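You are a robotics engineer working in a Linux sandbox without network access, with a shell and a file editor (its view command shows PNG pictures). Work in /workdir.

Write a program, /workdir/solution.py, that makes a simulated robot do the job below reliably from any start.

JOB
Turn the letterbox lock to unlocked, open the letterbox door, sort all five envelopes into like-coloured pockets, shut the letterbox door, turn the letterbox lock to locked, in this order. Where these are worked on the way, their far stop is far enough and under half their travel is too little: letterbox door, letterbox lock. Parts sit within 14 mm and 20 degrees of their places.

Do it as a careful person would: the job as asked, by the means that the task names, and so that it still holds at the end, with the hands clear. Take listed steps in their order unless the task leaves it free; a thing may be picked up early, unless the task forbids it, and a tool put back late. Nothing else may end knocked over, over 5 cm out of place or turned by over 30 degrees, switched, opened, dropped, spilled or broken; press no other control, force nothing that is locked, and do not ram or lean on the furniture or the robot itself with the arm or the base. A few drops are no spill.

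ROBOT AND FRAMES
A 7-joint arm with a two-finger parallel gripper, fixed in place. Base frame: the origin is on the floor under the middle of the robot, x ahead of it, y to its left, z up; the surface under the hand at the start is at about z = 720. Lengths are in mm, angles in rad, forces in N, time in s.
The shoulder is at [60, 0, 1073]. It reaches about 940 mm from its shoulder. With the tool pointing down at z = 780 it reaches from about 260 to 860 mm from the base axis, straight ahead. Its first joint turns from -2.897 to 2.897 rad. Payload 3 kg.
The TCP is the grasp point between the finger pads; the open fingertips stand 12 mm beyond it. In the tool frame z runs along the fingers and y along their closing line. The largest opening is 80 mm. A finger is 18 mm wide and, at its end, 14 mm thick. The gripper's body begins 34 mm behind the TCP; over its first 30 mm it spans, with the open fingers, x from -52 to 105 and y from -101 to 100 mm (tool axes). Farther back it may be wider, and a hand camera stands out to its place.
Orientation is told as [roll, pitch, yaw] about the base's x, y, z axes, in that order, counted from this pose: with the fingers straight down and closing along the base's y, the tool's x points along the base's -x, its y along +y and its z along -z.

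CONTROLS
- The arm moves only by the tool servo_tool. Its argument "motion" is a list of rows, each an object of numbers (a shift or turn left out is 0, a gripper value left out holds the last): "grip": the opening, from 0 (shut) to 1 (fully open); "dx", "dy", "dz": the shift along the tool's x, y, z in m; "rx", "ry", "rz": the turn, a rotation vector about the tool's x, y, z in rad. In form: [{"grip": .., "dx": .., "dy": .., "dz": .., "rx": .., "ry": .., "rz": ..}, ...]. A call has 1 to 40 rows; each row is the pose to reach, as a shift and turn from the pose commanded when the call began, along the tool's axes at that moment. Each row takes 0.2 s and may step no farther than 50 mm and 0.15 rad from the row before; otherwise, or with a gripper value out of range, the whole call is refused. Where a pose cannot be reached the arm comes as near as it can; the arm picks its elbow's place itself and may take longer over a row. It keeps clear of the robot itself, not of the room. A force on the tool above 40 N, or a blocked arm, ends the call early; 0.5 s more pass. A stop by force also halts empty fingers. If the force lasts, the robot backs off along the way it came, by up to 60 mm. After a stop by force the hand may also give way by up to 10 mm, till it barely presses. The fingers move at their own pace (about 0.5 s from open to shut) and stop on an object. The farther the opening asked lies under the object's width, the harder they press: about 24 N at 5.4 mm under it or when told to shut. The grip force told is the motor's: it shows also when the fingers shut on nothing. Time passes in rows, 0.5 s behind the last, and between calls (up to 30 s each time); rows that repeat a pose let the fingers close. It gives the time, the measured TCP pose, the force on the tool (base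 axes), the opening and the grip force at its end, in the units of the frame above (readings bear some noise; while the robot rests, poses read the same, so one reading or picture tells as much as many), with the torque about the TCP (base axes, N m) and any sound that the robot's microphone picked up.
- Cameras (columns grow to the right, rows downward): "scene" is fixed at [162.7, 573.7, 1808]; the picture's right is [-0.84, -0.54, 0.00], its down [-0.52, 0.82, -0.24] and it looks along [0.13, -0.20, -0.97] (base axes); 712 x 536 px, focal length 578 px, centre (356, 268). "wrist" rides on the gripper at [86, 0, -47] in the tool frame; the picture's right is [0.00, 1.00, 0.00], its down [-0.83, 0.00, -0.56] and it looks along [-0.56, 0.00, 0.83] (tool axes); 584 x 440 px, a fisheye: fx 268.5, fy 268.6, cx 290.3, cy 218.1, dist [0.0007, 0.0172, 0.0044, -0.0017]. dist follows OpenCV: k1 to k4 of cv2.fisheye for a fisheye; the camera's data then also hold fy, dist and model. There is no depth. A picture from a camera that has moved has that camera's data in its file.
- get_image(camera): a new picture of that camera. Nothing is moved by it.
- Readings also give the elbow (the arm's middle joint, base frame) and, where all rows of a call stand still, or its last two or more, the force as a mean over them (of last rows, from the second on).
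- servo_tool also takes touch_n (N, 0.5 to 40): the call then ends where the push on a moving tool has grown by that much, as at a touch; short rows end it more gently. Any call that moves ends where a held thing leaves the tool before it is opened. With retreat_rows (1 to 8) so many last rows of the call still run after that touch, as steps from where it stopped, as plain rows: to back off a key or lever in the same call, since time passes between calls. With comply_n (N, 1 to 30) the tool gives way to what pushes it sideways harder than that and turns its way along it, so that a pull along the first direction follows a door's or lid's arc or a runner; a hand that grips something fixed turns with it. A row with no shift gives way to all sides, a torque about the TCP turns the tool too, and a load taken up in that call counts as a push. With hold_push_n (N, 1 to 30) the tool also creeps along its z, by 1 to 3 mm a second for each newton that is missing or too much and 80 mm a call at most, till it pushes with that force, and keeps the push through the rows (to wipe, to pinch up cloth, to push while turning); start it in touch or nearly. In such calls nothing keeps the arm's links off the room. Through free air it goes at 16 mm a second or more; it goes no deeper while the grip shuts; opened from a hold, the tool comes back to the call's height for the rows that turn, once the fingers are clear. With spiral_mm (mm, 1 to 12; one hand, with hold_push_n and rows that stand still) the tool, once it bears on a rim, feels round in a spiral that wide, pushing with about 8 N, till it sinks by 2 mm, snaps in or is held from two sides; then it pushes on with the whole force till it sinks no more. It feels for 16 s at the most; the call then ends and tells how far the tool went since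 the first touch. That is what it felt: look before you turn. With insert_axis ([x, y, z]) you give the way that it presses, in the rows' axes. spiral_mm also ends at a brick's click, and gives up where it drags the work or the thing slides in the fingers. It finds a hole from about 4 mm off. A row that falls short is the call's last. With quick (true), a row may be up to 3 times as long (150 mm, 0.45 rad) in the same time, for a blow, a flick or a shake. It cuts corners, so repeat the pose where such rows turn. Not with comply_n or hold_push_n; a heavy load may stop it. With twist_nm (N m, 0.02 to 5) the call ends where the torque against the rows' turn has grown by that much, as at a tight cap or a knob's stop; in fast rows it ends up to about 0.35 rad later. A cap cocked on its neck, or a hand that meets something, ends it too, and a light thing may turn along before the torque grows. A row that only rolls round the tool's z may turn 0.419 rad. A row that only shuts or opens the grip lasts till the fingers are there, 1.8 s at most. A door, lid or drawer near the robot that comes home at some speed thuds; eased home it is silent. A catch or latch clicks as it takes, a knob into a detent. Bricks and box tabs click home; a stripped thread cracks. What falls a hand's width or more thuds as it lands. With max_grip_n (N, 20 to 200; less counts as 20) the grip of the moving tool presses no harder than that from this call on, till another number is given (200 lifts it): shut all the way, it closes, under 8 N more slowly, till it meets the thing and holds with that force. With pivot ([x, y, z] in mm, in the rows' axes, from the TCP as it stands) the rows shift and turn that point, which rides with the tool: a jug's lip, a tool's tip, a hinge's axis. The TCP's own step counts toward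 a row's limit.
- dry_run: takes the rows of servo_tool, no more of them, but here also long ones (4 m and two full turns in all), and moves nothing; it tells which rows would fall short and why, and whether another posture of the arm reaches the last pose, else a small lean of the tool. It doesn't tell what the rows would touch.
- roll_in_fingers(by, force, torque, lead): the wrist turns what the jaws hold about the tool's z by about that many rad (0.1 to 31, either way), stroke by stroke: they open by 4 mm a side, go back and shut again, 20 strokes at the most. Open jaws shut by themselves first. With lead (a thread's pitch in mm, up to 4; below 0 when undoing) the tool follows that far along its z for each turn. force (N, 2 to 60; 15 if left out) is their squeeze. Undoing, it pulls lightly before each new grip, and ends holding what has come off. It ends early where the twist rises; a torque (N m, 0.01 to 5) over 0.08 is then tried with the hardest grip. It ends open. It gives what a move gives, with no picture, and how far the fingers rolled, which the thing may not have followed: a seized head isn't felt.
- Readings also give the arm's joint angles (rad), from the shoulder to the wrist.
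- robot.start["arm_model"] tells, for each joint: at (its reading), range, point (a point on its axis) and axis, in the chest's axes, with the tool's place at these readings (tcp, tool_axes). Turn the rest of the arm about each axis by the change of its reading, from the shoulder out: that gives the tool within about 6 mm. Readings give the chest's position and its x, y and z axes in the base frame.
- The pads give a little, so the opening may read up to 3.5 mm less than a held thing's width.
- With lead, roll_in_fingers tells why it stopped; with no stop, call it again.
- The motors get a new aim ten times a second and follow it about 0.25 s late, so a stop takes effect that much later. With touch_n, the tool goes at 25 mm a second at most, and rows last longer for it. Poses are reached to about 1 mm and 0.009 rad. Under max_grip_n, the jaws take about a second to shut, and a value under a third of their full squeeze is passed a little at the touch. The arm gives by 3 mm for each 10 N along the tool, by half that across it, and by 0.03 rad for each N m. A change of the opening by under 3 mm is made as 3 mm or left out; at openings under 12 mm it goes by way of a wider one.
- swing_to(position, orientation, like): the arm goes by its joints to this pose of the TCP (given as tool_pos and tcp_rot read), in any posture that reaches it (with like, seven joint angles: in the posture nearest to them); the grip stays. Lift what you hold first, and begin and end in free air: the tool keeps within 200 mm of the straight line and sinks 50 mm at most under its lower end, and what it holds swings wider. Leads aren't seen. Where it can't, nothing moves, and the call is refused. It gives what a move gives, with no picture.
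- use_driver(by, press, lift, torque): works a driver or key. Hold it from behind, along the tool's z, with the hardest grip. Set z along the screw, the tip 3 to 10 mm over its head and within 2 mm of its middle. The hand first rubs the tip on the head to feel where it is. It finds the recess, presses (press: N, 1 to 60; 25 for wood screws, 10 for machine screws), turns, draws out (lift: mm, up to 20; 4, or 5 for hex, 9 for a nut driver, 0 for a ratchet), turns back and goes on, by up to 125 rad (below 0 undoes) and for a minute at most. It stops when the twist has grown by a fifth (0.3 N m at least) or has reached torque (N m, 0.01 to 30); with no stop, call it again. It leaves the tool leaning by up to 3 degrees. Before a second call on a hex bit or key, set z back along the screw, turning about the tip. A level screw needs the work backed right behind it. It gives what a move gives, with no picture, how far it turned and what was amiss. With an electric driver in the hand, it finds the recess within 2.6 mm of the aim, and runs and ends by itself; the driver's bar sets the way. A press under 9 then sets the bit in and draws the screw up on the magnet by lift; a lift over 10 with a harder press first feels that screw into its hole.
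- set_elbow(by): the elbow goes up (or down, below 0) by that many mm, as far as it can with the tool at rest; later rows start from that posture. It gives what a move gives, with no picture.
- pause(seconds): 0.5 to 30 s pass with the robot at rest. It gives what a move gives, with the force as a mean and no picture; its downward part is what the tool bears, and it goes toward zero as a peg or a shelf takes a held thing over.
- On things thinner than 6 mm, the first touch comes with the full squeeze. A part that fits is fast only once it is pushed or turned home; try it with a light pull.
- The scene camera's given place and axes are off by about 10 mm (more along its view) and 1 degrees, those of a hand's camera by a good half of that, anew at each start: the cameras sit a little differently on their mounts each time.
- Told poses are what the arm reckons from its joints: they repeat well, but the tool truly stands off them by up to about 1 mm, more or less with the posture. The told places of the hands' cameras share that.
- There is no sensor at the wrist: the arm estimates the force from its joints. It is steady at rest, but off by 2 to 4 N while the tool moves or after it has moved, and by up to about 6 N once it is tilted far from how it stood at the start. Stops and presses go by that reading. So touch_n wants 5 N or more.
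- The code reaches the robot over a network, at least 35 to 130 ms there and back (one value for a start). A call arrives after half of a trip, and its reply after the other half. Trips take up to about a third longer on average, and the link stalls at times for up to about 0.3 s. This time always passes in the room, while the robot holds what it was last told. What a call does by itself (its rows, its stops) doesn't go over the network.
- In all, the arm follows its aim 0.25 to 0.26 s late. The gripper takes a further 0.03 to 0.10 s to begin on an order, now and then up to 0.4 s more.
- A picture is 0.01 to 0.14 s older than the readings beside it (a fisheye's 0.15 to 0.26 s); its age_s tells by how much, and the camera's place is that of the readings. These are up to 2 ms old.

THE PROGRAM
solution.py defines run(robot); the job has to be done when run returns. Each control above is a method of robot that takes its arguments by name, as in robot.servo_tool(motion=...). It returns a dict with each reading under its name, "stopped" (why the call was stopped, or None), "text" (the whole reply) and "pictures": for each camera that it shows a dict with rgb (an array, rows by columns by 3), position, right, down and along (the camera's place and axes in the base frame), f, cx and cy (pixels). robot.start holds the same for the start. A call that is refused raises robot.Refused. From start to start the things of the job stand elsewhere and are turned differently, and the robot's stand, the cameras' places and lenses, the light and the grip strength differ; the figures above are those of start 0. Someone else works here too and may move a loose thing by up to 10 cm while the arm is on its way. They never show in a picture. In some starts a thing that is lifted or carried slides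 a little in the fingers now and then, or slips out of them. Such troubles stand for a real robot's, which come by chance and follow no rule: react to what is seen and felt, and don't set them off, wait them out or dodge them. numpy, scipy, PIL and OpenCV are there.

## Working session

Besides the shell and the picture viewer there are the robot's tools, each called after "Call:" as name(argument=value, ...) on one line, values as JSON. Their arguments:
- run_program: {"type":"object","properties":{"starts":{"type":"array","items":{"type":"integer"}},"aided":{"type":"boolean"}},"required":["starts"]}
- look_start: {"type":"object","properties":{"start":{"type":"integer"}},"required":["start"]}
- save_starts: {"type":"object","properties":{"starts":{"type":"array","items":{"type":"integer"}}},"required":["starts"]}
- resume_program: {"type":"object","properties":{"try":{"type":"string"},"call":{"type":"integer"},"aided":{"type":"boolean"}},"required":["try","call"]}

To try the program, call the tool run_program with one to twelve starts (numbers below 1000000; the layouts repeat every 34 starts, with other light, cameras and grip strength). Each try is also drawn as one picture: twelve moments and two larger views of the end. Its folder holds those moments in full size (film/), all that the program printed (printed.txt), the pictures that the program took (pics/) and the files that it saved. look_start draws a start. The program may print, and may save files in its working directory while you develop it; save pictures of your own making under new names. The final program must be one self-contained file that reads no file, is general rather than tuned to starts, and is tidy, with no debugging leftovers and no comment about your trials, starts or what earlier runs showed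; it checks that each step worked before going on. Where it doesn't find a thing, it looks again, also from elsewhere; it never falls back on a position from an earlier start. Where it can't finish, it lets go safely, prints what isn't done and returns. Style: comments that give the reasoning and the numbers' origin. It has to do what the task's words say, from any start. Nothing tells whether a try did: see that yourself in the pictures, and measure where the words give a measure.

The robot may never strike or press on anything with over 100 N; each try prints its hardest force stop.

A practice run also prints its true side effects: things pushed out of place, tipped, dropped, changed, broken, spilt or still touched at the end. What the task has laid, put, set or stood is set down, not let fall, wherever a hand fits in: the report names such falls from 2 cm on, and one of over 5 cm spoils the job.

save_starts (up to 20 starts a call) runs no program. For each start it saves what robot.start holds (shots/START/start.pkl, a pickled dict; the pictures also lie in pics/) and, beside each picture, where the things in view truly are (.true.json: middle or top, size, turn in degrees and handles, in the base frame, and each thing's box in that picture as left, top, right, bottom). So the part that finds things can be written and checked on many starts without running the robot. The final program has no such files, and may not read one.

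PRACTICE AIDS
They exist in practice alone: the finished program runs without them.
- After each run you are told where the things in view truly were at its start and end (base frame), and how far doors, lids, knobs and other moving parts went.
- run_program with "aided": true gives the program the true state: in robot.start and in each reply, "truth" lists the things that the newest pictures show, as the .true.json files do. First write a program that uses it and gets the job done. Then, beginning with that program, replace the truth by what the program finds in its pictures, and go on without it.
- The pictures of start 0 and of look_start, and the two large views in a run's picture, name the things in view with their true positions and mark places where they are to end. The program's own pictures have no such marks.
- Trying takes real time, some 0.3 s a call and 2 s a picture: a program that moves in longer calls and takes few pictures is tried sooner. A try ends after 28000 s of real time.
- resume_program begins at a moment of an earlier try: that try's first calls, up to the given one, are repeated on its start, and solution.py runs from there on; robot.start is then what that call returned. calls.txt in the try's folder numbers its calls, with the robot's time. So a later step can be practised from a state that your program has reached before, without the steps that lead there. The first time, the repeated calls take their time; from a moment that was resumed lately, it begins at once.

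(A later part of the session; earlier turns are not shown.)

```bash
cd /workdir/dev; cat src/a_base.py src/b_plan.py src/c_arm.py
```

```text
"""Unlock and open the letterbox, sort five envelopes by colour, shut and lock it again.

Lengths are in mm. Angles are in degrees, but for the arm's joints (rad). A pose is a 4 x 4
matrix. Each thing has a frame of its own on the table top, in which its measures are given.
"""
from contextlib import suppress

import cv2
import numpy as np
from scipy.ndimage import map_coordinates
from scipy.optimize import least_squares, minimize
from scipy.spatial.transform import Rotation

TABLE = 720.0


class Trouble(Exception):
    """A step did not work out."""


# ------------------------------------------------------------------ poses

def shift(x=0.0, y=0.0, z=0.0):
    T = np.eye(4)
    T[:3, 3] = x, y, z
    return T


def turn(axis, angle, through=(0, 0, 0)):
    """A turn about the line along 'x', 'y' or 'z' that goes through the given point."""
    T = np.eye(4)
    T[:3, :3] = Rotation.from_euler(axis, angle, degrees=True).as_matrix()
    T[:3, 3] = through - T[:3, :3] @ through
    return T


def twist(v):
    """The pose for a shift v[:3] and a rotation vector v[3:6] in degrees; also for many rows."""
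    v = np.array(v, float)
    T = np.zeros(v.shape[:-1] + (4, 4))
    T[..., :3, :3] = Rotation.from_rotvec(v[..., 3:6], degrees=True).as_matrix()
    T[..., :3, 3], T[..., 3, 3] = v[..., :3], 1
    return T


def on_table(x, y, yaw):
    return shift(x, y, TABLE) @ turn('z', yaw)


def yaw_of(T):
    return np.degrees(np.arctan2(T[1, 0], T[0, 0]))


def inv(T):
    return np.linalg.inv(T)


def carry(T, points):
    return np.asarray(points, float) @ T[:3, :3].T + T[:3, 3]


def apart(A, B):
    """Distance and angle between two poses."""
    angle = Rotation.from_matrix(A[:3, :3].T @ B[:3, :3]).magnitude()
    return np.linalg.norm(A[:3, 3] - B[:3, 3]), np.degrees(angle)


def between(A, B, t):
    spin = Rotation.from_matrix(A[:3, :3].T @ B[:3, :3]).as_rotvec(degrees=True)
    T = A @ twist([0, 0, 0, *(spin * t)])
    T[:3, 3] += (B[:3, 3] - A[:3, 3]) * t
    return T


def subdivide(poses, step, angle):
    """The poses after the first, with as many between them as keep each step this small."""
    out = []
    for A, B in zip(poses, poses[1:]):
        d, a = apart(A, B)
        n = max(1, int(np.ceil(max(d / step, a / angle))))
        out += [between(A, B, (i + 1) / n) for i in range(n)]
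    return out


def hand(position, yaw, pitch, roll):
    """A tool pose. With all angles 0 the fingers point along +y with the camera below them;
    yaw turns them to the left, pitch lowers them, and roll turns about them."""
    level = turn('x', -90) @ turn('z', 90)
    return shift(*position) @ turn('z', yaw) @ turn('x', -pitch) @ level @ turn('z', roll)


def drawn_back(T, by):
    return T @ shift(z=-by)


def raised(T, by):
    return shift(z=by) @ T


# ------------------------------------------------------------------ arm model and planning

# Link lengths and twists (a, d, sign of alpha) that reproduce robot.start['arm_model'], with the
# signs and zeros of its joint readings.
LINKS = ((0, 333, 0), (0, 0, -1), (0, 316, 1), (82.5, 0, 1), (-82.5, 384, -1), (0, 0, 1), (88, 0, 1))
JOINT_SIGN = np.array([1, 1, 1, -1, 1, -1, 1.0])
JOINT_ZERO = np.array([0, 0, 0, 0, 0, np.pi, np.pi / 4])
LOWER = np.array([-2.862, -1.727, -2.862, 0.105, -2.862, -0.575, -3.647])
UPPER = np.array([2.862, 1.727, 2.862, 3.036, 2.862, 3.124, 2.076])
ARM_FOOT = shift(60, 0, 740)
FLANGE_TO_TCP = shift(z=207) @ turn('z', 135)
FLANGE, HAND, FINGERS, NONE = 7, 8, 9, 10    # parts of the robot, numbered on from the links

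# Balls that cover the robot's outline as the scene camera shows it: link, x, y, z, radius.
BALLS = np.array(
    [(0, 0, 0, 60, 95), (0, -70, 0, 50, 80), (1, 0, -80, 0, 60), (1, 0, -30, 0, 60),
     (1, 0, 0, -120, 60), (1, 0, 0, -170, 60), (2, 0, 0, 30, 60), (2, 0, 0, 80, 60),
     (2, 0, -120, 0, 60), (2, 0, -170, 0, 60), (3, 0, 0, -60, 55), (3, 0, 0, -100, 60),
     (3, 80, 60, 0, 55), (3, 80, 20, 0, 55), (4, 0, 0, 20, 55), (4, 0, 0, 60, 55),
     (4, -80, 95, 0, 60), (4, -80, 60, 0, 55), (5, 0, 55, 0, 55), (5, 0, 80, 0, 50),
     (5, 0, 0, -220, 60), (5, 0, 45, -175, 50), (5, 0, 75, -135, 38), (5, 0, 88, -95, 36),
     (5, 0, 92, -55, 38), (6, 0, 0, 0, 52), (6, 45, 10, 0, 50), (6, 88, 35, 0, 50),
     (6, 88, -15, 0, 48), (7, 0, 0, 70, 46), (7, 25, 45, 82, 25), (7, 45, 25, 82, 25),
     (7, 42, 62, 85, 22), (7, 62, 42, 85, 22)]
    + [(HAND, 0, y, -53, 21) for y in np.linspace(-84, 84, 9)]           # gripper body, front
    + [(HAND, 0, y, -88, 30) for y in np.linspace(-74, 74, 7)]           # gripper body, rear
    + [(HAND, x, y, z, 13) for x, z in ((93, -54), (103, -68), (86, -68)) for y in (-5, 5)]
    + [(HAND, 58, 0, -86, 14), (HAND, -36, 0, -60, 22)]                  # camera arm, side box
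    + [(FINGERS, 0, y, z, r) for y in (-48, -16, 16, 48) for z, r in ((0, 14), (-22, 18))])

POLE = (-170, 180)    # where the scene camera's pole stands on the robot's own pedestal
ROOM = 1010           # the wall and the desk's lamp are a metre or more from the base
CEILING = 1600        # the scene camera hangs above this


def link_frames(q):
    """For each posture (row of q) the frames of the foot, the seven links and the tool."""
    angle = np.atleast_2d(q) * JOINT_SIGN + JOINT_ZERO
    c, s = np.cos(angle), np.sin(angle)
    F = np.empty((len(angle), 9, 4, 4))
    F[:, 0] = ARM_FOOT
    A = np.zeros((len(angle), 4, 4))
    A[:, 3, 3] = 1
    for i, (a, d, sin_a) in enumerate(LINKS):
        cos_a = 1 - abs(sin_a)
        A[:, 0, 0], A[:, 0, 1], A[:, 0, 3] = c[:, i], -s[:, i], a
        A[:, 1, 0], A[:, 1, 1], A[:, 1, 2:] = s[:, i] * cos_a, c[:, i] * cos_a, (-sin_a, -sin_a * d)
        A[:, 2, 0], A[:, 2, 1], A[:, 2, 2:] = s[:, i] * sin_a, c[:, i] * sin_a, (cos_a, cos_a * d)
        F[:, i + 1] = F[:, i] @ A
    F[:, HAND] = F[:, 7] @ FLANGE_TO_TCP
    return F


def jacobian(F):
    """With 300 mm weighed like one radian."""
    axes = F[:, 1:8, :3, 2] * JOINT_SIGN[:, None]
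    levers = F[:, HAND:, :3, 3] - F[:, 1:8, :3, 3]
    return np.concatenate([np.cross(axes, levers) / 300, axes], 2).transpose(0, 2, 1)


def solve_joints(T, q, rounds, margin):
    """Moves each posture to the pose T by the least joint motion, as the robot's own servo does.
    Gives the postures that got there and their indices."""
    for i in range(rounds + 1):
        F = link_frames(q)
        spin = Rotation.from_matrix(T[:3, :3] @ F[:, HAND, :3, :3].transpose(0, 2, 1)).as_rotvec()
        error = np.c_[(T[:3, 3] - F[:, HAND, :3, 3]) / 300, spin]
        size = np.linalg.norm(error, axis=1)
        if i == rounds or size.max() < 1e-3:
            break
        J = jacobian(F)
        Jt = J.transpose(0, 2, 1)
        damping = (1e-4 + 0.03 * size[:, None, None] ** 2) * np.eye(6)
        dq = (Jt @ np.linalg.solve(J @ Jt + damping, error[..., None]))[..., 0]
        dq *= 0.5 / np.maximum(np.abs(dq).max(1, keepdims=True), 0.5)
        q = np.clip(q + dq, LOWER + margin, UPPER - margin)
    good = np.flatnonzero(size < 4e-3)
    return q[good], good


def block(frame, low, high, near=NONE):
    """An obstacle. The robot's parts from number near on may come close to it, to work there."""
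    low, high = np.array(low, float), np.array(high, float)
    return frame @ shift(*(low + high) / 2), (high - low) / 2, near


def distance_to(obstacle, points):
    frame, half, _ = obstacle
    d = np.abs((points - frame[:3, 3]) @ frame[:3, :3]) - half
    return np.linalg.norm(np.maximum(d, 0), axis=-1) + np.minimum(d.max(-1), 0)


def clearance(q, obstacles, load=()):
    """For each posture, the gaps to the room, to each obstacle and to the robot itself.
    The load is points in the tool's frame that outline what the hand holds."""
    balls = np.vstack([BALLS] + [(FINGERS, *point, 4) for point in load])
    link, radius = balls[:, 0].astype(int), balls[:, 4]
    F = link_frames(q)[:, np.minimum(link, HAND)]
    P = np.einsum('nsij,sj->nsi', F[..., :3, :3], balls[:, 1:4]) + F[..., :3, 3]
    moving = link >= 3
    gaps = [(np.minimum.reduce([ROOM - np.hypot(P[..., 0], P[..., 1]), CEILING - P[..., 2],
                                np.linalg.norm(P[..., :2] - POLE, axis=2) - 35]) - radius)[:, moving]]
    for obstacle in obstacles:
        part = moving & (link < obstacle[2])
        gaps.append(distance_to(obstacle, P[:, part]) - radius[part])
    forearm = (link == 4) | (link == 5) & (balls[:, 3] < 0)
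    for a, b, spare in ((link <= 2, link >= 5, -15), (forearm, link >= HAND, 10)):
        d = np.linalg.norm(P[:, a, None] - P[:, None, b], axis=3) - radius[a, None] - radius[b]
        gaps.append(d.min(2) + spare)
    return np.transpose([g.min(1) for g in gaps])


def best_posture(path, obstacles, now, load=()):
    """The posture at the path's first pose from which the servo runs the whole path best: clear
    of everything, off the joint limits and off singular postures. Gives its merit (below 0: not
    to be used) and the posture."""
    rng = np.random.default_rng(0)
    heading = np.arctan2(path[0][1, 3], path[0][0, 3] - ARM_FOOT[0, 3])
    upright = np.array([heading, 0.3, 0, 1.9, 0, 0.9, -0.8])
    seeds = np.vstack([now, upright + rng.normal(0, 1, (40, 7)) * [.2, .2, .2, .2, .2, .2, 1.5],
                       upright + rng.normal(0, 1, (240, 7)) * [.8, .4, 1.1, .4, 1.8, .6, 1.7]])
    q, _ = solve_joints(path[0], np.clip(seeds, LOWER, UPPER), 35, 0.15)
    q = q[np.unique((q / 0.1).round(), axis=0, return_index=True)[1]]
    runs = q[:, None]
    for T in subdivide(path, 30, 6):
        if not len(runs):
            break
        q, good = solve_joints(T, runs[:, -1], 8, 0.04)
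        smooth = np.abs(q - runs[good, -1]).max(1) < 0.4
        runs = np.concatenate([runs[good], q[:, None]], 1)[smooth]
    if not len(runs):
        return -np.inf, None
    each = runs.reshape(-1, 7)
    gap = clearance(each, obstacles, load).reshape(len(runs), -1).min(1)
    margin = np.minimum(runs - LOWER, UPPER - runs).min((1, 2))
    agility = np.linalg.svd(jacobian(link_frames(each)), compute_uv=False)[:, -1]
    agility = agility.reshape(len(runs), -1).min(1)
    merit = (2 * np.sqrt(np.clip(gap / 40, 0, 1)) + 1.5 * np.sqrt(np.minimum(margin / 0.4, 1))
             + np.minimum(agility / 0.2, 1) + np.where(gap < 2, gap - 10, 0)
             - 0.06 * np.linalg.norm(runs[:, 0] - now, axis=1)
             - 0.06 * np.linalg.norm(runs[:, 0] - upright, axis=1))
    return merit.max(), runs[merit.argmax(), 0]


def find_route(a, b, obstacles, load, rng, room=35.0, direct=True):
    """Postures to go through, on straight lines in joint space, to get from a to b."""
    def gaps(q):
        """swing_to refuses a nearly straight elbow (0.47 rad), so that counts as an obstacle."""
        q = np.atleast_2d(q)
        return np.c_[clearance(q, obstacles, load), 100 * (q[:, 3] - 0.65)]

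    at_ends = gaps([a, b])

    def advance(u, v):
        """How far from u toward v the way is free. Near an end of the route that has less room
        than is wanted, it is enough to be gaining on that."""
        q = np.linspace(u, v, int(np.abs(v - u).max() / 0.04) + 2)
        gained = [gap - 3 + room * np.abs(q - end).max(1, keepdims=True) for end, gap in zip((a, b), at_ends)]
        tight = np.flatnonzero((gaps(q) < np.minimum(np.minimum(*gained), room)).any(1))
        return q[max(tight[0] - 2, 0)] if len(tight) else v

    def grow(tree, toward):
        """Extends the tree toward a posture. Only roomy postures are kept to grow on from."""
        way = min(tree, key=lambda way: np.linalg.norm(way[-1] - toward) * rng.uniform(1, 1.5))
        way = way + [advance(way[-1], toward)]
        if gaps(way[-1]).min() > room + 10:
            tree.append(way)
        return way

    def escape(end):
        """Small steps from an end of the route that each gain as much room as they can."""
        tree = [[end]]
        for _ in range(10):
            here = tree[-1][-1]
            steps = np.clip(here + rng.normal(0, 0.1, (150, 7)), LOWER + 0.03, UPPER - 0.03)
            step = steps[gaps(steps).min(1).argmax()]
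            if advance(here, step) is step:
                tree.append(tree[-1] + [step])
        return tree

    if direct and advance(a, b) is b:
        return [b]
    # One tree grows from each end toward random postures, ever farther afield, till they meet.
    trees = escape(a), escape(b)
    for i in range(200):
        aims = a + (b - a) * rng.uniform() + rng.normal(0, min(0.2 + i / 50, 1.2), (10, 7))
        aims = np.clip(aims, LOWER + 0.15, UPPER - 0.15)
        one = grow(trees[i % 2], aims[gaps(aims).min(1).argmax()])
        other = grow(trees[1 - i % 2], one[-1])
        if other[-1] is one[-1]:
            way = (one + other[-2::-1])[::1 - i % 2 * 2]
            route = [a]
            while len(way) > 1:    # leave out the corners that are not needed
                last = len(way) - 1 if direct or len(route) > 1 else len(way) - 2
                far = next((k for k in range(last, 1, -1) if advance(way[0], way[k]) is way[k]), 1)
                way = way[far:]
                route.append(way[0])
            return route[1:]
    if room > 15:
        return find_route(a, b, obstacles, load, rng, room - 12, direct)
    raise Trouble('no free way for the arm')



def arm_error(q, offsets):
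    """What takes the told pose of the hand to the true one, if the joints' zeros are off."""
    return link_frames(q + offsets)[:, HAND] @ inv(link_frames(q)[:, HAND])


# ------------------------------------------------------------------ driving the arm

TOOL_AT_REST = np.diag([-1.0, 1, -1])    # the tool's axes when tcp_rot reads zero


class Arm:
    """Drives the arm in true poses, that is with the offsets of its joints allowed for."""

    def __init__(self, robot):
        self.robot = robot
        self.reply = robot.start
        self.offsets = np.zeros(7)
        self.ordered = self.told    # the pose last commanded: servo rows count from there
        self.load = ()              # outline of what the fingers hold, in the tool's frame
        self.rng = np.random.default_rng(0)

    @property
    def joints(self):
        return np.array(self.reply['joint angles'])

    @property
    def opening(self):
        return self.reply['opening']

    @property
    def told(self):
        T = shift(*self.reply['tool_pos'])
        T[:3, :3] = Rotation.from_euler('xyz', self.reply['tcp_rot']).as_matrix() @ TOOL_AT_REST
        return T

    @property
    def error(self):
        return arm_error(self.joints, self.offsets)[0]

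    @property
    def pose(self):
        return self.error @ self.ordered

    def move(self, poses, step=25, **options):
        """Runs straight from pose to pose at step mm a row. Gives True if a touch that was asked
        for with touch_n ended the move; any other stop or shortfall is trouble."""
        todo = subdivide([self.pose] + list(poses), step, min(7.5, 0.5 * step + 0.5))
        for first in range(0, len(todo), 40):
            q, rows = self.joints[None], []
            for T in todo[first:first + 40]:
                q = np.vstack([solve_joints(T, q, 5, 0)[0], q])[:1]    # about where the joints will be
                goal = inv(arm_error(q, self.offsets)[0]) @ T
                D = inv(self.ordered) @ goal
                values = [*D[:3, 3] / 1000, *Rotation.from_matrix(D[:3, :3]).as_rotvec()]
                rows.append(dict(zip(('dx', 'dy', 'dz', 'rx', 'ry', 'rz'), map(float, values))))
            self.reply = self.robot.servo_tool(motion=rows, **options)
            distance, angle = apart(goal, self.told)
            if self.reply['stopped'] or distance > 6 or angle > 3:
                if self.halted() and 'touch_n' in options:
                    return True
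                raise Trouble('the arm stopped short: %s' % (self.reply['stopped'] or 'out of reach'))
            self.ordered = goal
        return False

    def halted(self):
        """Takes stock after a call that did not get there. Gives the robot's reason, if any."""
        self.ordered = self.told
        if 'left the tool' in (self.reply['stopped'] or ''):
            self.load = ()
            raise Trouble('it slipped out of the fingers')
        return self.reply['stopped']

    def grip(self, opening):
        self.reply = self.robot.servo_tool(motion=[{'grip': opening / 80}] * 4)
        if self.reply['stopped']:
            self.halted()

    def travel(self, goal, obstacles):
        """Goes to a posture. swing_to picks its own way, so it is given short hops."""
        for attempt in range(6):
            last = self.joints
            hops = []
            for via in find_route(last, goal, obstacles, self.load, self.rng, direct=attempt < 2):
                hops += list(np.linspace(last, via, int(np.abs(via - last).max() / 0.6) + 2)[1:])
                last = via
            if all(self.swing(q) for q in hops):
                return
        raise Trouble('the arm does not take the posture asked for')

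    def swing(self, q):
        """Gives whether the arm got into this posture."""
        T = link_frames(q)[0, HAND]
        angles = Rotation.from_matrix(T[:3, :3] @ TOOL_AT_REST).as_euler('xyz')
        try:
            self.reply = self.robot.swing_to(position=T[:3, 3].tolist(), orientation=angles.tolist(),
                                             like=q.tolist())
        except self.robot.Refused:
            return False
        if self.reply['stopped']:
            raise Trouble('the arm stopped short: %s' % self.halted())
        self.ordered = T if apart(T, self.told)[0] < 4 else self.told
        return np.abs(q - self.joints).max() < 0.3

    def choose(self, paths, obstacles, enough):
        """Of paths that would all do, given in the order of liking, the best one's merit and
        index and the posture to start it in (None if the arm can run none of them)."""
        best = (0, None, None)
        for i, path in enumerate(paths):
            merit, q = best_posture(path, obstacles, self.joints, self.load)
            if merit - 0.03 * i > best[0]:
                best = (merit - 0.03 * i, i, q)
            if merit > enough:
                break
        return best
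```

```bash
cd /workdir/dev; cat src/d_things.py src/e1_view.py
```

```text
# ------------------------------------------------------------------ the things
# Their measures are taken from calibrated pictures of the wrist camera.

# Letterbox: x to the right, y inward, z up from the middle of its foot. It stands loose and is
# so light that a push of 2 N slides it, so every stroke on it has to follow its parts exactly.
BOX, RACK, STAND = 'letterbox', 'rack', 'stand'
BOX_TOP = 292.0
HINGE = (-86.0, -44.7, 0.0)
DOOR_STOP = 112.0
PANEL_Y = -47.0                # the door's painted panel
KEY = (59.3, -62.0, 143.0)     # middle of the key's bow, a disc of 23 x 6
LOCKED, UNLOCKED = 0.0, 90.0   # the bow lies level, or stands upright
KEY_PLAY = 13.0                # the key winds up this far before the lock follows it
LETTER = (230.0, 120.0)        # the brown envelope in it; it stands on a short edge

# Rack: x along the pockets, y from the lowest pocket to the highest.
POCKETS = ('brown', 'red', 'purple', 'orange', 'teal')
POCKET_Y = dict(zip(POCKETS, -54.0 + 32 * np.arange(5)))
POCKET_RIM = dict(zip(POCKETS, 72.0 + 10 * np.arange(5)))
POCKET_LENGTH, POCKET_WIDTH, POCKET_DEPTH = 238.0, 14.0, 60.0    # inside

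# Stand: x along its slots, y the way the envelopes in them lean. These four are stiff: "cards".
SLOTS = ('purple', 'teal', 'red', 'orange')
SLOT_Y = dict(zip(SLOTS, -48.0 + 32 * np.arange(4)))
STAND_TOP = 36.0
CARD = (220.0, 110.0)
CARD_PIVOT, CARD_TOP, CARD_LEAN = 21.0, 116.0, 5.0    # they lean about the slot's middle


def size_of(colour):
    return CARD if colour in SLOTS else LETTER


def door_frame(angle):
    """Takes a point of the shut door to where it is with the door this far open."""
    return turn('z', -angle, HINGE)


def card_in_slot(colour):
    """The middle of a card's top edge in the stand's frame."""
    return shift(0, SLOT_Y[colour], CARD_PIVOT) @ turn('x', -CARD_LEAN) @ shift(z=CARD_TOP - CARD_PIVOT)


def letter_frame(corner, slew, lean):
    """The letter in the box by its top right corner: x along its top edge, y up its length, z out
    of its front. Slew brings its right edge forward, lean its top."""
    return shift(*corner) @ turn('z', -slew) @ turn('x', 90 + lean)


# It leans on the back wall. Pulled forward from the far left, it comes to rest across the corner
# by the hinge, with its top right corner out of the box.
LETTER_AT_BACK = letter_frame((68, 47, 220), 0, -20)
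LETTER_TIPPED = letter_frame((-2, -92, 222), 32, 18)


def outline(x0, x1, y0, y1, step=25):
    corners = np.array([(x0, y0, 0), (x1, y0, 0), (x1, y1, 0), (x0, y1, 0)], float)
    return np.vstack([np.linspace(a, b, int(np.linalg.norm(b - a) / step) + 1, endpoint=False)
                      for a, b in zip(corners, np.roll(corners, -1, 0))])

# ------------------------------------------------------------------ pictures

FIELD = 1.05    # rad from its axis, up to which the fisheye's round picture is clean
LIGHT, RED, YELLOW = X, Y, Z = np.eye(3)


class View:
    """A picture, with the camera's told pose and the arm's joints when it was taken."""

    def __init__(self, picture, joints):
        self.joints = joints
        self.pose = shift(*picture['position'])
        self.pose[:3, :3] = np.c_[picture['right'], picture['down'], picture['along']]
        self.told = self.pose
        self.focal = np.float32([picture['f'], picture.get('fy', picture['f'])])
        self.centre = np.float32([picture['cx'], picture['cy']])
        self.dist = picture.get('dist')
        self.rgb = np.asarray(picture['rgb'], np.float32)
        # Lightness, redness and yellowness as logarithms: differences between two spots then
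        # depend neither on the exposure nor on the colour cast.
        r, g, b = np.log(cv2.GaussianBlur(self.rgb, (0, 0), 0.6) + 8).transpose(2, 0, 1)
        self.tones = np.dstack([(r + g + b) / 3, r - g, (r + g) / 2 - b])

    def project(self, p):
        """Pixels of points in the camera's own axes; far off the picture if they are not in view."""
        off_axis = np.hypot(p[..., :1], p[..., 1:2]) + 1e-6
        angle = np.arctan2(off_axis, p[..., 2:])
        bent = np.tan(angle) if self.dist is None else angle * np.polyval(np.float32([*self.dist[::-1], 1]), angle ** 2)
        return np.where(angle < FIELD, p[..., :2] * (bent / off_axis) * self.focal + self.centre, -9).astype(np.float32)

    def sample(self, poses, points):
        """The tones at a thing's points, for each of many poses of it; nan where not in view."""
        local = (inv(self.pose) @ poses).astype(np.float32)
        p = np.float32(points) @ local[:, :3, :3].transpose(0, 2, 1) + local[:, None, :3, 3]
        return cv2.remap(self.tones, self.project(p), None, cv2.INTER_LINEAR, borderValue=(np.nan,) * 3)

    def flatten(self, frame, xs, ys):
        """The picture as it lies on the x-y plane of a frame: a row for each y, a column for each x."""
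        x, y = np.meshgrid(xs, ys)
        pixels = self.project(carry(inv(self.pose) @ frame, np.stack([x, y, 0 * x], -1)))
        return cv2.remap(self.rgb, pixels, None, cv2.INTER_CUBIC)


def upright(y):
    """The plane at this y of a thing's frame, with its x along x and its y along z."""
    return shift(y=y) @ turn('x', 90)


def calibration(views, box):
    """How the wrist camera really sits on the hand and how far off the joints' zeros are: the
    values for which the details of the door's painted panel fall on the same spots in all views.
    Also gives the letterbox's pose with the door's plane corrected, and the misfit that is left."""
    xs, zs = np.arange(-75, 75, 0.4), np.arange(35, 247, 0.4)
    panel = box @ upright(PANEL_Y)
    sift, found = cv2.SIFT_create(contrastThreshold=0.02), []
    for view in views:
        grey = cv2.normalize(view.flatten(panel, xs, zs).mean(2), None, 0, 255, cv2.NORM_MINMAX, cv2.CV_8U)
        keys, looks = sift.detectAndCompute(grey, None)
        spots = np.array([(*k.pt, 0) for k in keys]).reshape(-1, 3) * 0.4 + (xs[0], zs[0], 0)
        found.append((spots, looks, carry(inv(view.pose) @ panel, spots)))
    matches = []    # for each detail seen twice: the two views and the rays in their cameras' axes
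    for i, j in zip(*np.triu_indices(len(views), 1)):
        (spots_i, looks_i, rays_i), (spots_j, looks_j, rays_j) = found[i], found[j]
        if min(len(spots_i), len(spots_j)) < 2:
            continue
        for best, second in cv2.BFMatcher().knnMatch(looks_i, looks_j, 2):
            a, b = best.queryIdx, best.trainIdx
            if (best.distance < 0.7 * second.distance and np.linalg.norm(spots_i[a] - spots_j[b]) < 30
                    and np.linalg.norm(spots_i[a, :2] - KEY[::2]) > 25):    # the key stands out of the plane
                matches.append(((i, j), (rays_i[a], rays_j[b])))
    if len(matches) < 200:
        raise Trouble('too little of the letterbox door is seen')
    which, rays = map(np.array, zip(*matches))
    joints, told = np.array([v.joints for v in views]), np.array([v.told for v in views])

    def unpack(v):
        # An offset of the first or the last joint can't be told from a shift of the box or the camera.
        return twist(v[:6]), np.radians([0, *v[6:11], 0]), box @ shift(y=v[11]) @ turn('z', v[12])

    def misfit(v):
        mount, offsets, moved = unpack(v)
        eyes = (inv(moved @ upright(PANEL_Y)) @ arm_error(joints, offsets) @ told @ mount)[which]
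        d = np.einsum('nkij,nkj->nki', eyes[..., :3, :3], rays)
        spots = eyes[..., :2, 3] - d[..., :2] * eyes[..., 2:3, 3] / d[..., 2:]
        return np.r_[(spots[:, 0] - spots[:, 1]).ravel(), 0.03 * v[:6], 3 * v[6:11]]

    v = np.zeros(13)
    for scale in (3, 0.3):
        result = least_squares(misfit, v, loss='soft_l1', f_scale=scale)
        v = result.x
    return *unpack(v), np.median(np.abs(result.fun))


def probes(spots, others, contrast):
    """Tests for a thing's looks. Each compares a spot with another, given in the thing's frame. It
    is met if the first differs from the second by about contrast or more, in lightness or in hue."""
    return np.concatenate(np.broadcast_arrays(spots, others, contrast), -1, dtype=np.float32).reshape(-1, 9)


def rate(views, looks, poses):
    """How well a thing's looks are met at each of these poses: near 1 if fully, 0 by chance."""
    points, contrast = np.vstack([looks[:, :3], looks[:, 3:6]]), looks[:, 6:]
    size = np.linalg.norm(contrast, axis=1)
    heeded = np.where(contrast[:, :1] != 0, LIGHT, RED + YELLOW).astype(np.float32)
    total = np.zeros(len(poses))
    for view in views:
        for i in range(0, len(poses), 2000):
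            d = np.subtract(*np.split(view.sample(poses[i:i + 2000], points), 2, 1)) * heeded
            met = np.einsum('npk,pk->np', d, contrast) / size / np.sqrt(np.einsum('npk,npk->np', d, d) + size ** 2 / 6)
            total[i:i + 2000] += np.nan_to_num(met).mean(1)
    return total / len(views)


def fit(views, looks, frame, spread, tries=3000, about=(0, 0, 0)):
    """The pose near frame at which a thing's looks are met best, and its rating. Spread is how far
    to search along the frame's axes and round them, about the given point. The best tries are
    bred on in ever smaller steps."""
    rng = np.random.default_rng(0)
    frame, back = frame @ shift(*about), inv(shift(*about))
    spread = np.float32(spread)
    v = rng.uniform(-1, 1, (tries, 6)) * spread
    step = spread / tries ** (1 / np.count_nonzero(spread))
    for keep in (tries // 100 + 30, 40, 30, 20, 15, 10, 10, 10, 10, 1):
        rating = rate(views, looks, frame @ twist(v) @ back)
        best = v[np.argsort(-rating)[:keep]]
        v = np.vstack([best, np.clip(np.repeat(best, 15, 0) + rng.normal(0, 1, (15 * keep, 6)) * step, -spread, spread)])
        step *= 0.72
    return frame @ twist(best[0]) @ back, rating.max()


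def grid(xs, ys, zs):
    return np.stack(np.meshgrid(xs, ys, zs, indexing='ij'), -1).reshape(-1, 3)


def track(views, looks, frame, rise=0):
    """Where a thing stands that was at frame when it was last seen, and the rating of that. It may
    have been moved by up to 10 cm since, so that is tried too, and believed if it fits clearly better.
    With rise, its height is fitted too, which takes up the arm's own error in this posture."""
    coarse, fine = looks
    frame = on_table(*frame[:2, 3], yaw_of(frame))
    elsewhere, _ = fit(views, coarse, frame, (120, 120, 0, 0, 0, 30), 30000)
    near = (fit(views, fine, T, (20, 14, 0, 0, 0, 5), 5000)[0] for T in (frame, elsewhere))
    stay, move = (fit(views, fine, T, (5, 5, rise, 0, 0, 3)) for T in near)
    return move if move[1] > stay[1] + 0.03 else stay
```

```bash
cd /workdir/dev; cat src/e2_looks.py src/f_strokes.py
```

```text
# ------------------------------------------------------------------ how the things look

# Tones against the grey of the desk and the letterbox, as measured in the wrist camera's pictures.
COLOURS = dict(zip(POCKETS, np.array([(0, 0.2, 0.43), (0, 0.67, 0.42), (0, 0.2, -0.25), (0, 0.41, 0.76),
                                      (0, -0.45, -0.2)])))
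WOOD = np.array([0, 0.28, 0.5])


def edge(points, inward, contrast, gaps):
    """Probes across an edge. Narrow gaps make a fit exact; wide ones lead to it from afar."""
    return np.vstack([probes(points + gap * inward, points - gap * inward, contrast) for gap in gaps])


def line(points, across, contrast):
    """Probes for a thin line that differs from what lies on either side of it."""
    return np.vstack([probes(points, points + side * across, contrast) for side in (-1, 1)])


def moved(looks, T):
    return np.c_[carry(T, looks[:, :3]), carry(T, looks[:, 3:6]), looks[:, 6:]]


# A thing's looks come in pairs: coarse ones to find it by, and fine ones to measure it by.

def door_front_looks():
    """The painted panel. Coarse: its patches of colour against blank spots (x, z, x, z, contrast).
    Fine: the strokes of its lettering, its dots and the gap round the door."""
    patches = [(x, 177, 0.6 * x, 201, c) for x in (-48, -15, 13, 44) for c in (-0.25 * LIGHT, (0, -0.1, 0.06))]
    patches += [(x, z, blank, 100, 0.35 * YELLOW) for x, z, blank in                    # bouquet
                ((-3, 135, -52), (20, 135, 52), (-20, 115, -52), (3, 110, 52))]
    patches += [(-60, 235, -25, 230, 0.2 * YELLOW), (60, 235, 25, 230, 0.2 * YELLOW),   # twigs
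                (-49, 209, -25, 210, -0.2 * YELLOW), (0, 82, 35, 70, (0, -0.08, 0.1)),  # butterfly, stems
                (60, 137, 55, 105, -LIGHT), (60, 137, 60, 205, -LIGHT),                 # key
                (-35, 268, -25, 225, -LIGHT), (35, 268, 25, 225, -LIGHT)]               # letter slot
    strokes = grid((-48.6, -24.2, -17.2, -7.3, 5.6, 12.6, 22.6, 37.3, 46, 53.6), PANEL_Y, 169.5)
    blobs = np.insert([(-56, 170), (-42.7, 182.5), (-33.3, 172), (-23.6, 184.8)], 1, PANEL_Y, 1)
    dots = np.vstack([grid(np.linspace(-59.2, -20.2, 5), PANEL_Y, 54), grid(np.linspace(30.4, 59.4, 4), PANEL_Y, 45)])
    coarse = np.vstack([probes((x, PANEL_Y, z), (u, PANEL_Y, v), c) for x, z, u, v, c in patches])
    return coarse, np.vstack([coarse, coarse, line(strokes, 3 * X, -1.5 * LIGHT), line(dots, 3 * X, -0.3 * LIGHT),
                              line(blobs, 3 * X, -1.5 * LIGHT), line(blobs, 3 * Z, -1.5 * LIGHT),
                              line(grid((-46, -43, -40), PANEL_Y, 165.8), 3 * Z, -1.5 * LIGHT),
                              line(grid((-90.5, 90.5), -50, np.arange(50, 240, 30)), 2 * X, -0.6 * LIGHT)])


def door_back_looks():
    """The lock's light cam, the door's dark foot and the light strip along its free edge."""
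    return np.vstack([line(grid(59, -31, (108, 120, 132)), 10 * X, 0.2 * LIGHT),
                      edge(grid(np.arange(-40, 81, 30), -39.5, 18), Z, -0.4 * LIGHT, (2, 6)),
                      edge(grid(76.5, -39.5, np.arange(50, 231, 45)), X, 0.2 * LIGHT, (2,))])


def open_box_looks():
    """Light metal rails against the shade behind or below them, and two screw holes in the back wall."""
    def rails(gap):
        heights, widths = np.arange(60, 250, 30), np.arange(-60, 61, 30)
        return np.vstack([edge(grid(-90, 37, heights), -X, 0.25 * LIGHT, (gap,)),
                          edge(grid(90, 37, heights), X, 0.25 * LIGHT, (gap,)),
                          edge(grid(91.5, -50, heights - 30), X, 0.2 * LIGHT, (gap,)),
                          edge(grid(widths, -50, 277), Z, 0.6 * LIGHT, (gap,)),
                          line(grid(widths, -50, 13), 7 * Z, 0.25 * LIGHT),
                          probes(grid(97, -50, (13, 283)), grid(85, -50, (13, 283)), -0.3 * LIGHT)])

    holes = grid((-70.3, 70.3), 47, 196)
    return rails(4), np.vstack([rails(1.7), line(holes, 5 * X, LIGHT), line(holes, 5 * Z, LIGHT)])


def key_looks():
    """The black bow about its own middle: dark within its faces and its rim, lighter beyond them.
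    Only its two sides count, for the rest is seen against the dark face of the lock."""
    angles = np.radians([0, -15, -30, -45, 180, 195, 210, 225])
    ring = np.c_[np.cos(angles), np.sin(angles), 0 * angles]
    return np.vstack([probes(ring * 10.5 + side * 1.8 * Z, ring * 12.5 + side * 4.2 * Z, -LIGHT) for side in (-1, 1)])


def stripes(spots, tones, beyond):
    """Coarse looks of a row of coloured strips, each given by three spots along it: every strip
    against the next one, and its outer spots against the desk beyond its ends."""
    tones = 0.8 * np.array(tones)[:, None]
    looks = np.vstack([probes(spots[1:], spots[:-1], np.diff(tones, axis=0)),
                       probes(spots[:, ::2], spots[:, ::2] * (0, 1, 1) + grid((-beyond, beyond), 0, 0), tones)])
    return looks[looks[:, 6:].any(1)]


def rack_looks():
    """Fine: the rims, which catch more light than what lies below them on either side."""
    coarse = stripes(np.array([grid((-110, 0, 110), POCKET_Y[c], POCKET_RIM[c]) for c in POCKETS]),
                     [COLOURS[c] for c in POCKETS], 143)
    fine = [coarse]
    for colour, y, z in zip(POCKETS, POCKET_Y.values(), POCKET_RIM.values()):
        fine.append(line(grid(np.linspace(-100, 100, 5), (y - 8.5, y + 8.5), z), 3.5 * Y, 0.7 * LIGHT))
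        for end in (-1, 1):
            spots = grid(end * 120.5, (y - 4, y + 4), z)
            fine += [probes(spots, spots - end * 4 * X, 0.7 * LIGHT), probes(spots, spots + end * 4 * X, COLOURS[colour])]
    return coarse, np.vstack(fine)


def card_looks(colour):
    """A standing card about the middle of its top edge, against wood or desk."""
    contrast = 0.8 * (COLOURS[colour] - WOOD / 2)
    top = grid(np.linspace(-100, 100, 6), 0, -1)
    return np.vstack([line(top, 2.5 * Y, contrast), line(top, 7 * Y, contrast)] + [
        probes(grid(end * (CARD[0] / 2 - 4), 0, (-2, -10)), grid(end * (CARD[0] / 2 + 4), 0, (2, -10)), contrast)
        for end in (-1, 1)])


def stand_looks(cards):
    """The wooden block with the cards that are still in it and the dark slots of the others."""
    spots, tones = [], []
    fine = [edge(grid(end * 118, (-32, 0, 32), STAND_TOP), -end * X, WOOD, (2, 8)) for end in (-1, 1)]
    fine += [edge(grid((-80, 0, 80), side * 58, STAND_TOP), -side * Y, WOOD, (2, 8)) for side in (-1, 1)]
    for colour, y in SLOT_Y.items():
        if colour in cards:
            spots.append(carry(card_in_slot(colour), grid((-95, 0, 70), 0, -12)))    # clear of the stamp
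            tones.append(COLOURS[colour])
            fine.append(moved(card_looks(colour), card_in_slot(colour)))
        else:
            spots.append(grid((-100, 0, 100), y * 0.85, STAND_TOP))
            tones.append(WOOD)
            fine.append(line(grid((-90, -30, 30, 90), y, STAND_TOP), 4 * Y, -0.7 * LIGHT))
    sides = probes(grid((-70, 70), (-40, 40), STAND_TOP), grid((-70, 70), (-80, 80), STAND_TOP), WOOD)
    coarse = stripes(np.array(spots), tones, 135)
    return coarse if len(cards) == 4 else np.vstack([coarse, sides]), np.vstack(fine)


def letter_looks():
    """The brown letter in the frame of letter_frame, by its top edge and its long edges."""
    down = np.arange(-15, -190, -25)
    return np.vstack([edge(grid(np.arange(-10, -120, -20), 0, 0), -Y, 0.35 * YELLOW, (1.5, 5)),
                      edge(grid(0, down, 0), -X, 0.35 * YELLOW, (1.5, 5, 15)),
                      edge(grid(-LETTER[1], down[::2], 0), X, 0.35 * YELLOW, (1.5, 5))])


# ------------------------------------------------------------------ strokes of the hand

AJAR = 30.0                       # so far open, the door's top edge is clear of the box
GRIP_DEPTH = 24.0
SLANTS = (45, 51, 38, 56, 32)     # of the fingers to the key's axis


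def key_grip(slant, angle):
    """The hand on the key's bow. A level hand would strain the wrist, so it comes slantwise in the
    bow's plane, and stands 7 mm off the bow's middle to keep the fingers' corners off the door."""
    stand_off = 7 + 0.8 * max(0, slant - 51)
    return turn('y', angle, KEY) @ hand((KEY[0], KEY[1] - stand_off, KEY[2]), -slant, 0, -90)


def key_stroke(slant, start, end, out=0.0):
    """Turns the key, which stands this far out of the lock. It is overturned by its play and then
    eased back, so that nothing is wound up when the fingers let go. All the while the hand leans
    inward a little: the cam only passes behind the frame if the door is quite shut, and at
    'locked' the least pull draws the key."""
    angles = [*np.linspace(start, end + np.sign(end - start) * KEY_PLAY, 18), end]
    presses = np.linspace(2, 3.5, 19) if end < start else np.full(19, 0.7)
    grips = [shift(y=y) @ key_grip(slant, a) for y, a in zip([-out, *presses], [start, *angles])]
    return [drawn_back(grips[0], 70)] + grips + [drawn_back(grips[-1], 60)]


def pull_stroke(slant, door, key):
    """Pulls the door ajar by the key, which stays in the lock while that is unlocked."""
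    arc = [door_frame(a) @ key_grip(slant, key) for a in np.linspace(door, AJAR, 8)]
    return [drawn_back(arc[0], 70)] + arc + [drawn_back(arc[-1], 60)]


def push_stroke(start, end, flip, tilt):
    """Swings the door with the shut fingers against its top edge. They come down 9 degrees behind
    it. Tilt leans the hand about the edge that touches, where the arm can't reach upright."""
    edge, side, lead = ((70, -36, 256), -27, -9) if end > start else ((70, -50, 278), -59, 9)

    def at(angle):
        return (door_frame(angle) @ turn('x', -tilt * np.clip((angle - 20) / 70, 0, 1), edge)
                @ shift(70, side, 268) @ turn('z', 90 + flip) @ turn('x', 180))

    arc = [at(a) for a in np.linspace(start + lead, end, 24)]
    off = at(end + lead / 4)
    return [drawn_back(arc[0], 70)] + arc + [off, drawn_back(off, 70)]


# The gripper's body is wider than the doorway, so the letter can't be gripped where it stands.
# One open finger slides it to the left by its edge, hooks it with the step behind its pad and
# pulls it over. The poses (position, yaw, pitch, roll) are those that leave the most room, 4 mm
# or more, between the outlines of the hand and the box.
SLIDE = [((73.3, -17.3, 99.0), -26, 38, -98), ((48.1, -15.8, 99.4), -22, 42, -85),
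         ((31.8, -15.6, 102.0), -16, 47, -75), ((18.6, -16.0, 107.1), -8, 51, -66)]
HOOK = [((21.9, -9.3, 99.4), -2, 52, -63), ((14.7, -9.9, 99.7), 4, 52, -60)]
PULL = [((13.5, -33.0, 104.1), 6, 43, -59), ((13.1, -55.3, 103.4), 10, 36, -57),
        ((2.7, -63.9, 103.9), 16, 36, -49), ((-8.4, -73.1, 104.5), 23, 36, -40),
        ((-10.6, -82.9, 104.0), 28, 36, -34), ((-8.5, -89.5, 101.3), 32, 36, -33)]
UNHOOK = [((14.6, -116.6, 121.0), 34, 36, -33), ((46.3, -163.5, 162.2), 34, 36, -33)]


def hook_stroke():
    """Its parts with their paces. The pull is brisk, or the letter creeps off the pad."""
    slide, hook, pull, unhook = ([hand(*row) for row in rows] for rows in (SLIDE, HOOK, PULL, UNHOOK))
    way_in = [shift(-8) @ drawn_back(slide[0], 130), shift(-6) @ drawn_back(slide[0], 16)]
    return [(way_in, 10), ([drawn_back(slide[0], 12)] + slide, 4), (hook, 4), (pull, 8), (unhook[:1], 5),
            (unhook[1:], 10)]


# The hand in the letter's frame, 11 mm in from both edges of its top right corner.
PINCH = shift(-11, -11, 0) @ turn('z', 62) @ turn('y', -90) @ turn('z', -90)
# The way out past the door's edge and over the sill: the hand's shift, the letter's slew and lean.
WITHDRAW = [((15, -10, 2), 34, 48), ((30, -20, 4), 33, 44), ((34, -36, 8), 25, 37),
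            ((38, -55, 14), 14, 31), ((40, -80, 18), 6, 30), ((40, -105, 34), 6, 32)]


def pinch_stroke(letter, end):
    """The way to the tipped letter's corner, and the way out with it. In line with the letter the
    hand would meet the box's roof, so it comes 33 degrees off and the paper bends."""
    at = turn('z', -2, letter[:3, 3]) @ letter @ shift(0, -7, 1) @ turn('x', 33) @ shift(z=-2) @ PINCH
    way_out = [letter_frame(at[:3, 3] + by, slew, lean) @ shift(11, 11, 0) @ PINCH
               for by, slew, lean in WITHDRAW + [(end, 6, 32)]]
    return [shift(5, -15) @ drawn_back(at, 80), drawn_back(at, 35), at], way_out


def edge_grip(along, depth, tilt):
    """The hand on an envelope's top edge, in the frame of that edge's middle."""
    return shift(along, 0, -depth) @ turn('y', -tilt) @ turn('x', 180)


def draw_stroke(card, held):
    """Down onto a card as it leans, and out with it. It is set upright about the middle of its slot
    first, because at its lean it jams there and lifts the stand."""
    up = CARD_TOP - CARD_PIVOT
    upright = shift(*carry(card, -up * Z)) @ turn('z', yaw_of(card)) @ shift(z=up) @ held
    at = drawn_back(card @ held, GRIP_DEPTH - 6)
    return [drawn_back(at, 140), drawn_back(at, 30), at, drawn_back(upright, GRIP_DEPTH - 6), upright,
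            raised(upright, 40), raised(upright, 150)]


def letter_grip(tilt):
    """PINCH, with the letter lying on a long edge, is a tilt of 62."""
    return edge_grip(11 - LETTER[0] / 2, 11, tilt)


def envelope_outline(size, held):
    return carry(inv(held) @ turn('x', 90), outline(-size[0] / 2, size[0] / 2, -size[1], 0))


def steepening_stroke(tilt):
    """Rests the letter's far corner on the frame's origin and turns the hand upright about the
    pads. The letter starts dipped by 12 degrees, so that only this corner touches."""
    def at(u):
        return (shift(-5 * u, 0, 3 * u) @ turn('y', 12 * (1 - u)) @ shift(-LETTER[0] / 2, 0, LETTER[1])
                @ letter_grip(62 + (tilt - 62) * u))

    turning = [at(u) for u in np.linspace(0, 1, 8)]
    return [raised(turning[0], 130)] + turning + [raised(turning[-1], 130)]


def pocket_stroke(colour, held, flip, lean, short):
    """Puts an envelope into its pocket. It goes in along its own plane, so that it may have slid
    down in the fingers, and leans as it will rest, so that the hand clears the others. Short keeps
    its near end that much off the floor, where the hand has no room lower down.
    The pocket is only 8 mm longer than the letter. So the letter's far corner dips in first, well
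    short of the pocket's end, and goes up to that end; then the near corner follows."""
    length, height = size_of(colour)

    def at(forward, sunk, dip):
        middle = max(sunk, 0) / 2    # leaning about this point, it keeps off both walls alike
        return (shift(0, POCKET_Y[colour], POCKET_RIM[colour] - middle) @ turn('x', -lean) @ turn('z', flip)
                @ shift(forward, 0, middle - sunk) @ turn('y', dip, (length / 2, 0, 0)) @ shift(z=height) @ held)

    back, ahead, dip = (0, 0, 0) if colour in SLOTS else (-12, (POCKET_LENGTH - length) / 2 - 1, 8)
    deepest = min(POCKET_DEPTH + 2, (POCKET_WIDTH - 3) / np.tan(np.radians(abs(lean))))
    down = at(-short / 8, deepest, np.degrees(short / length))
    return [at(back, -86, dip), at(back, -30, dip), at(back, 14, dip), at(ahead, 14, dip), at(ahead, 14, 0),
            at(0, 22, 0), down, drawn_back(down, 120)]
```

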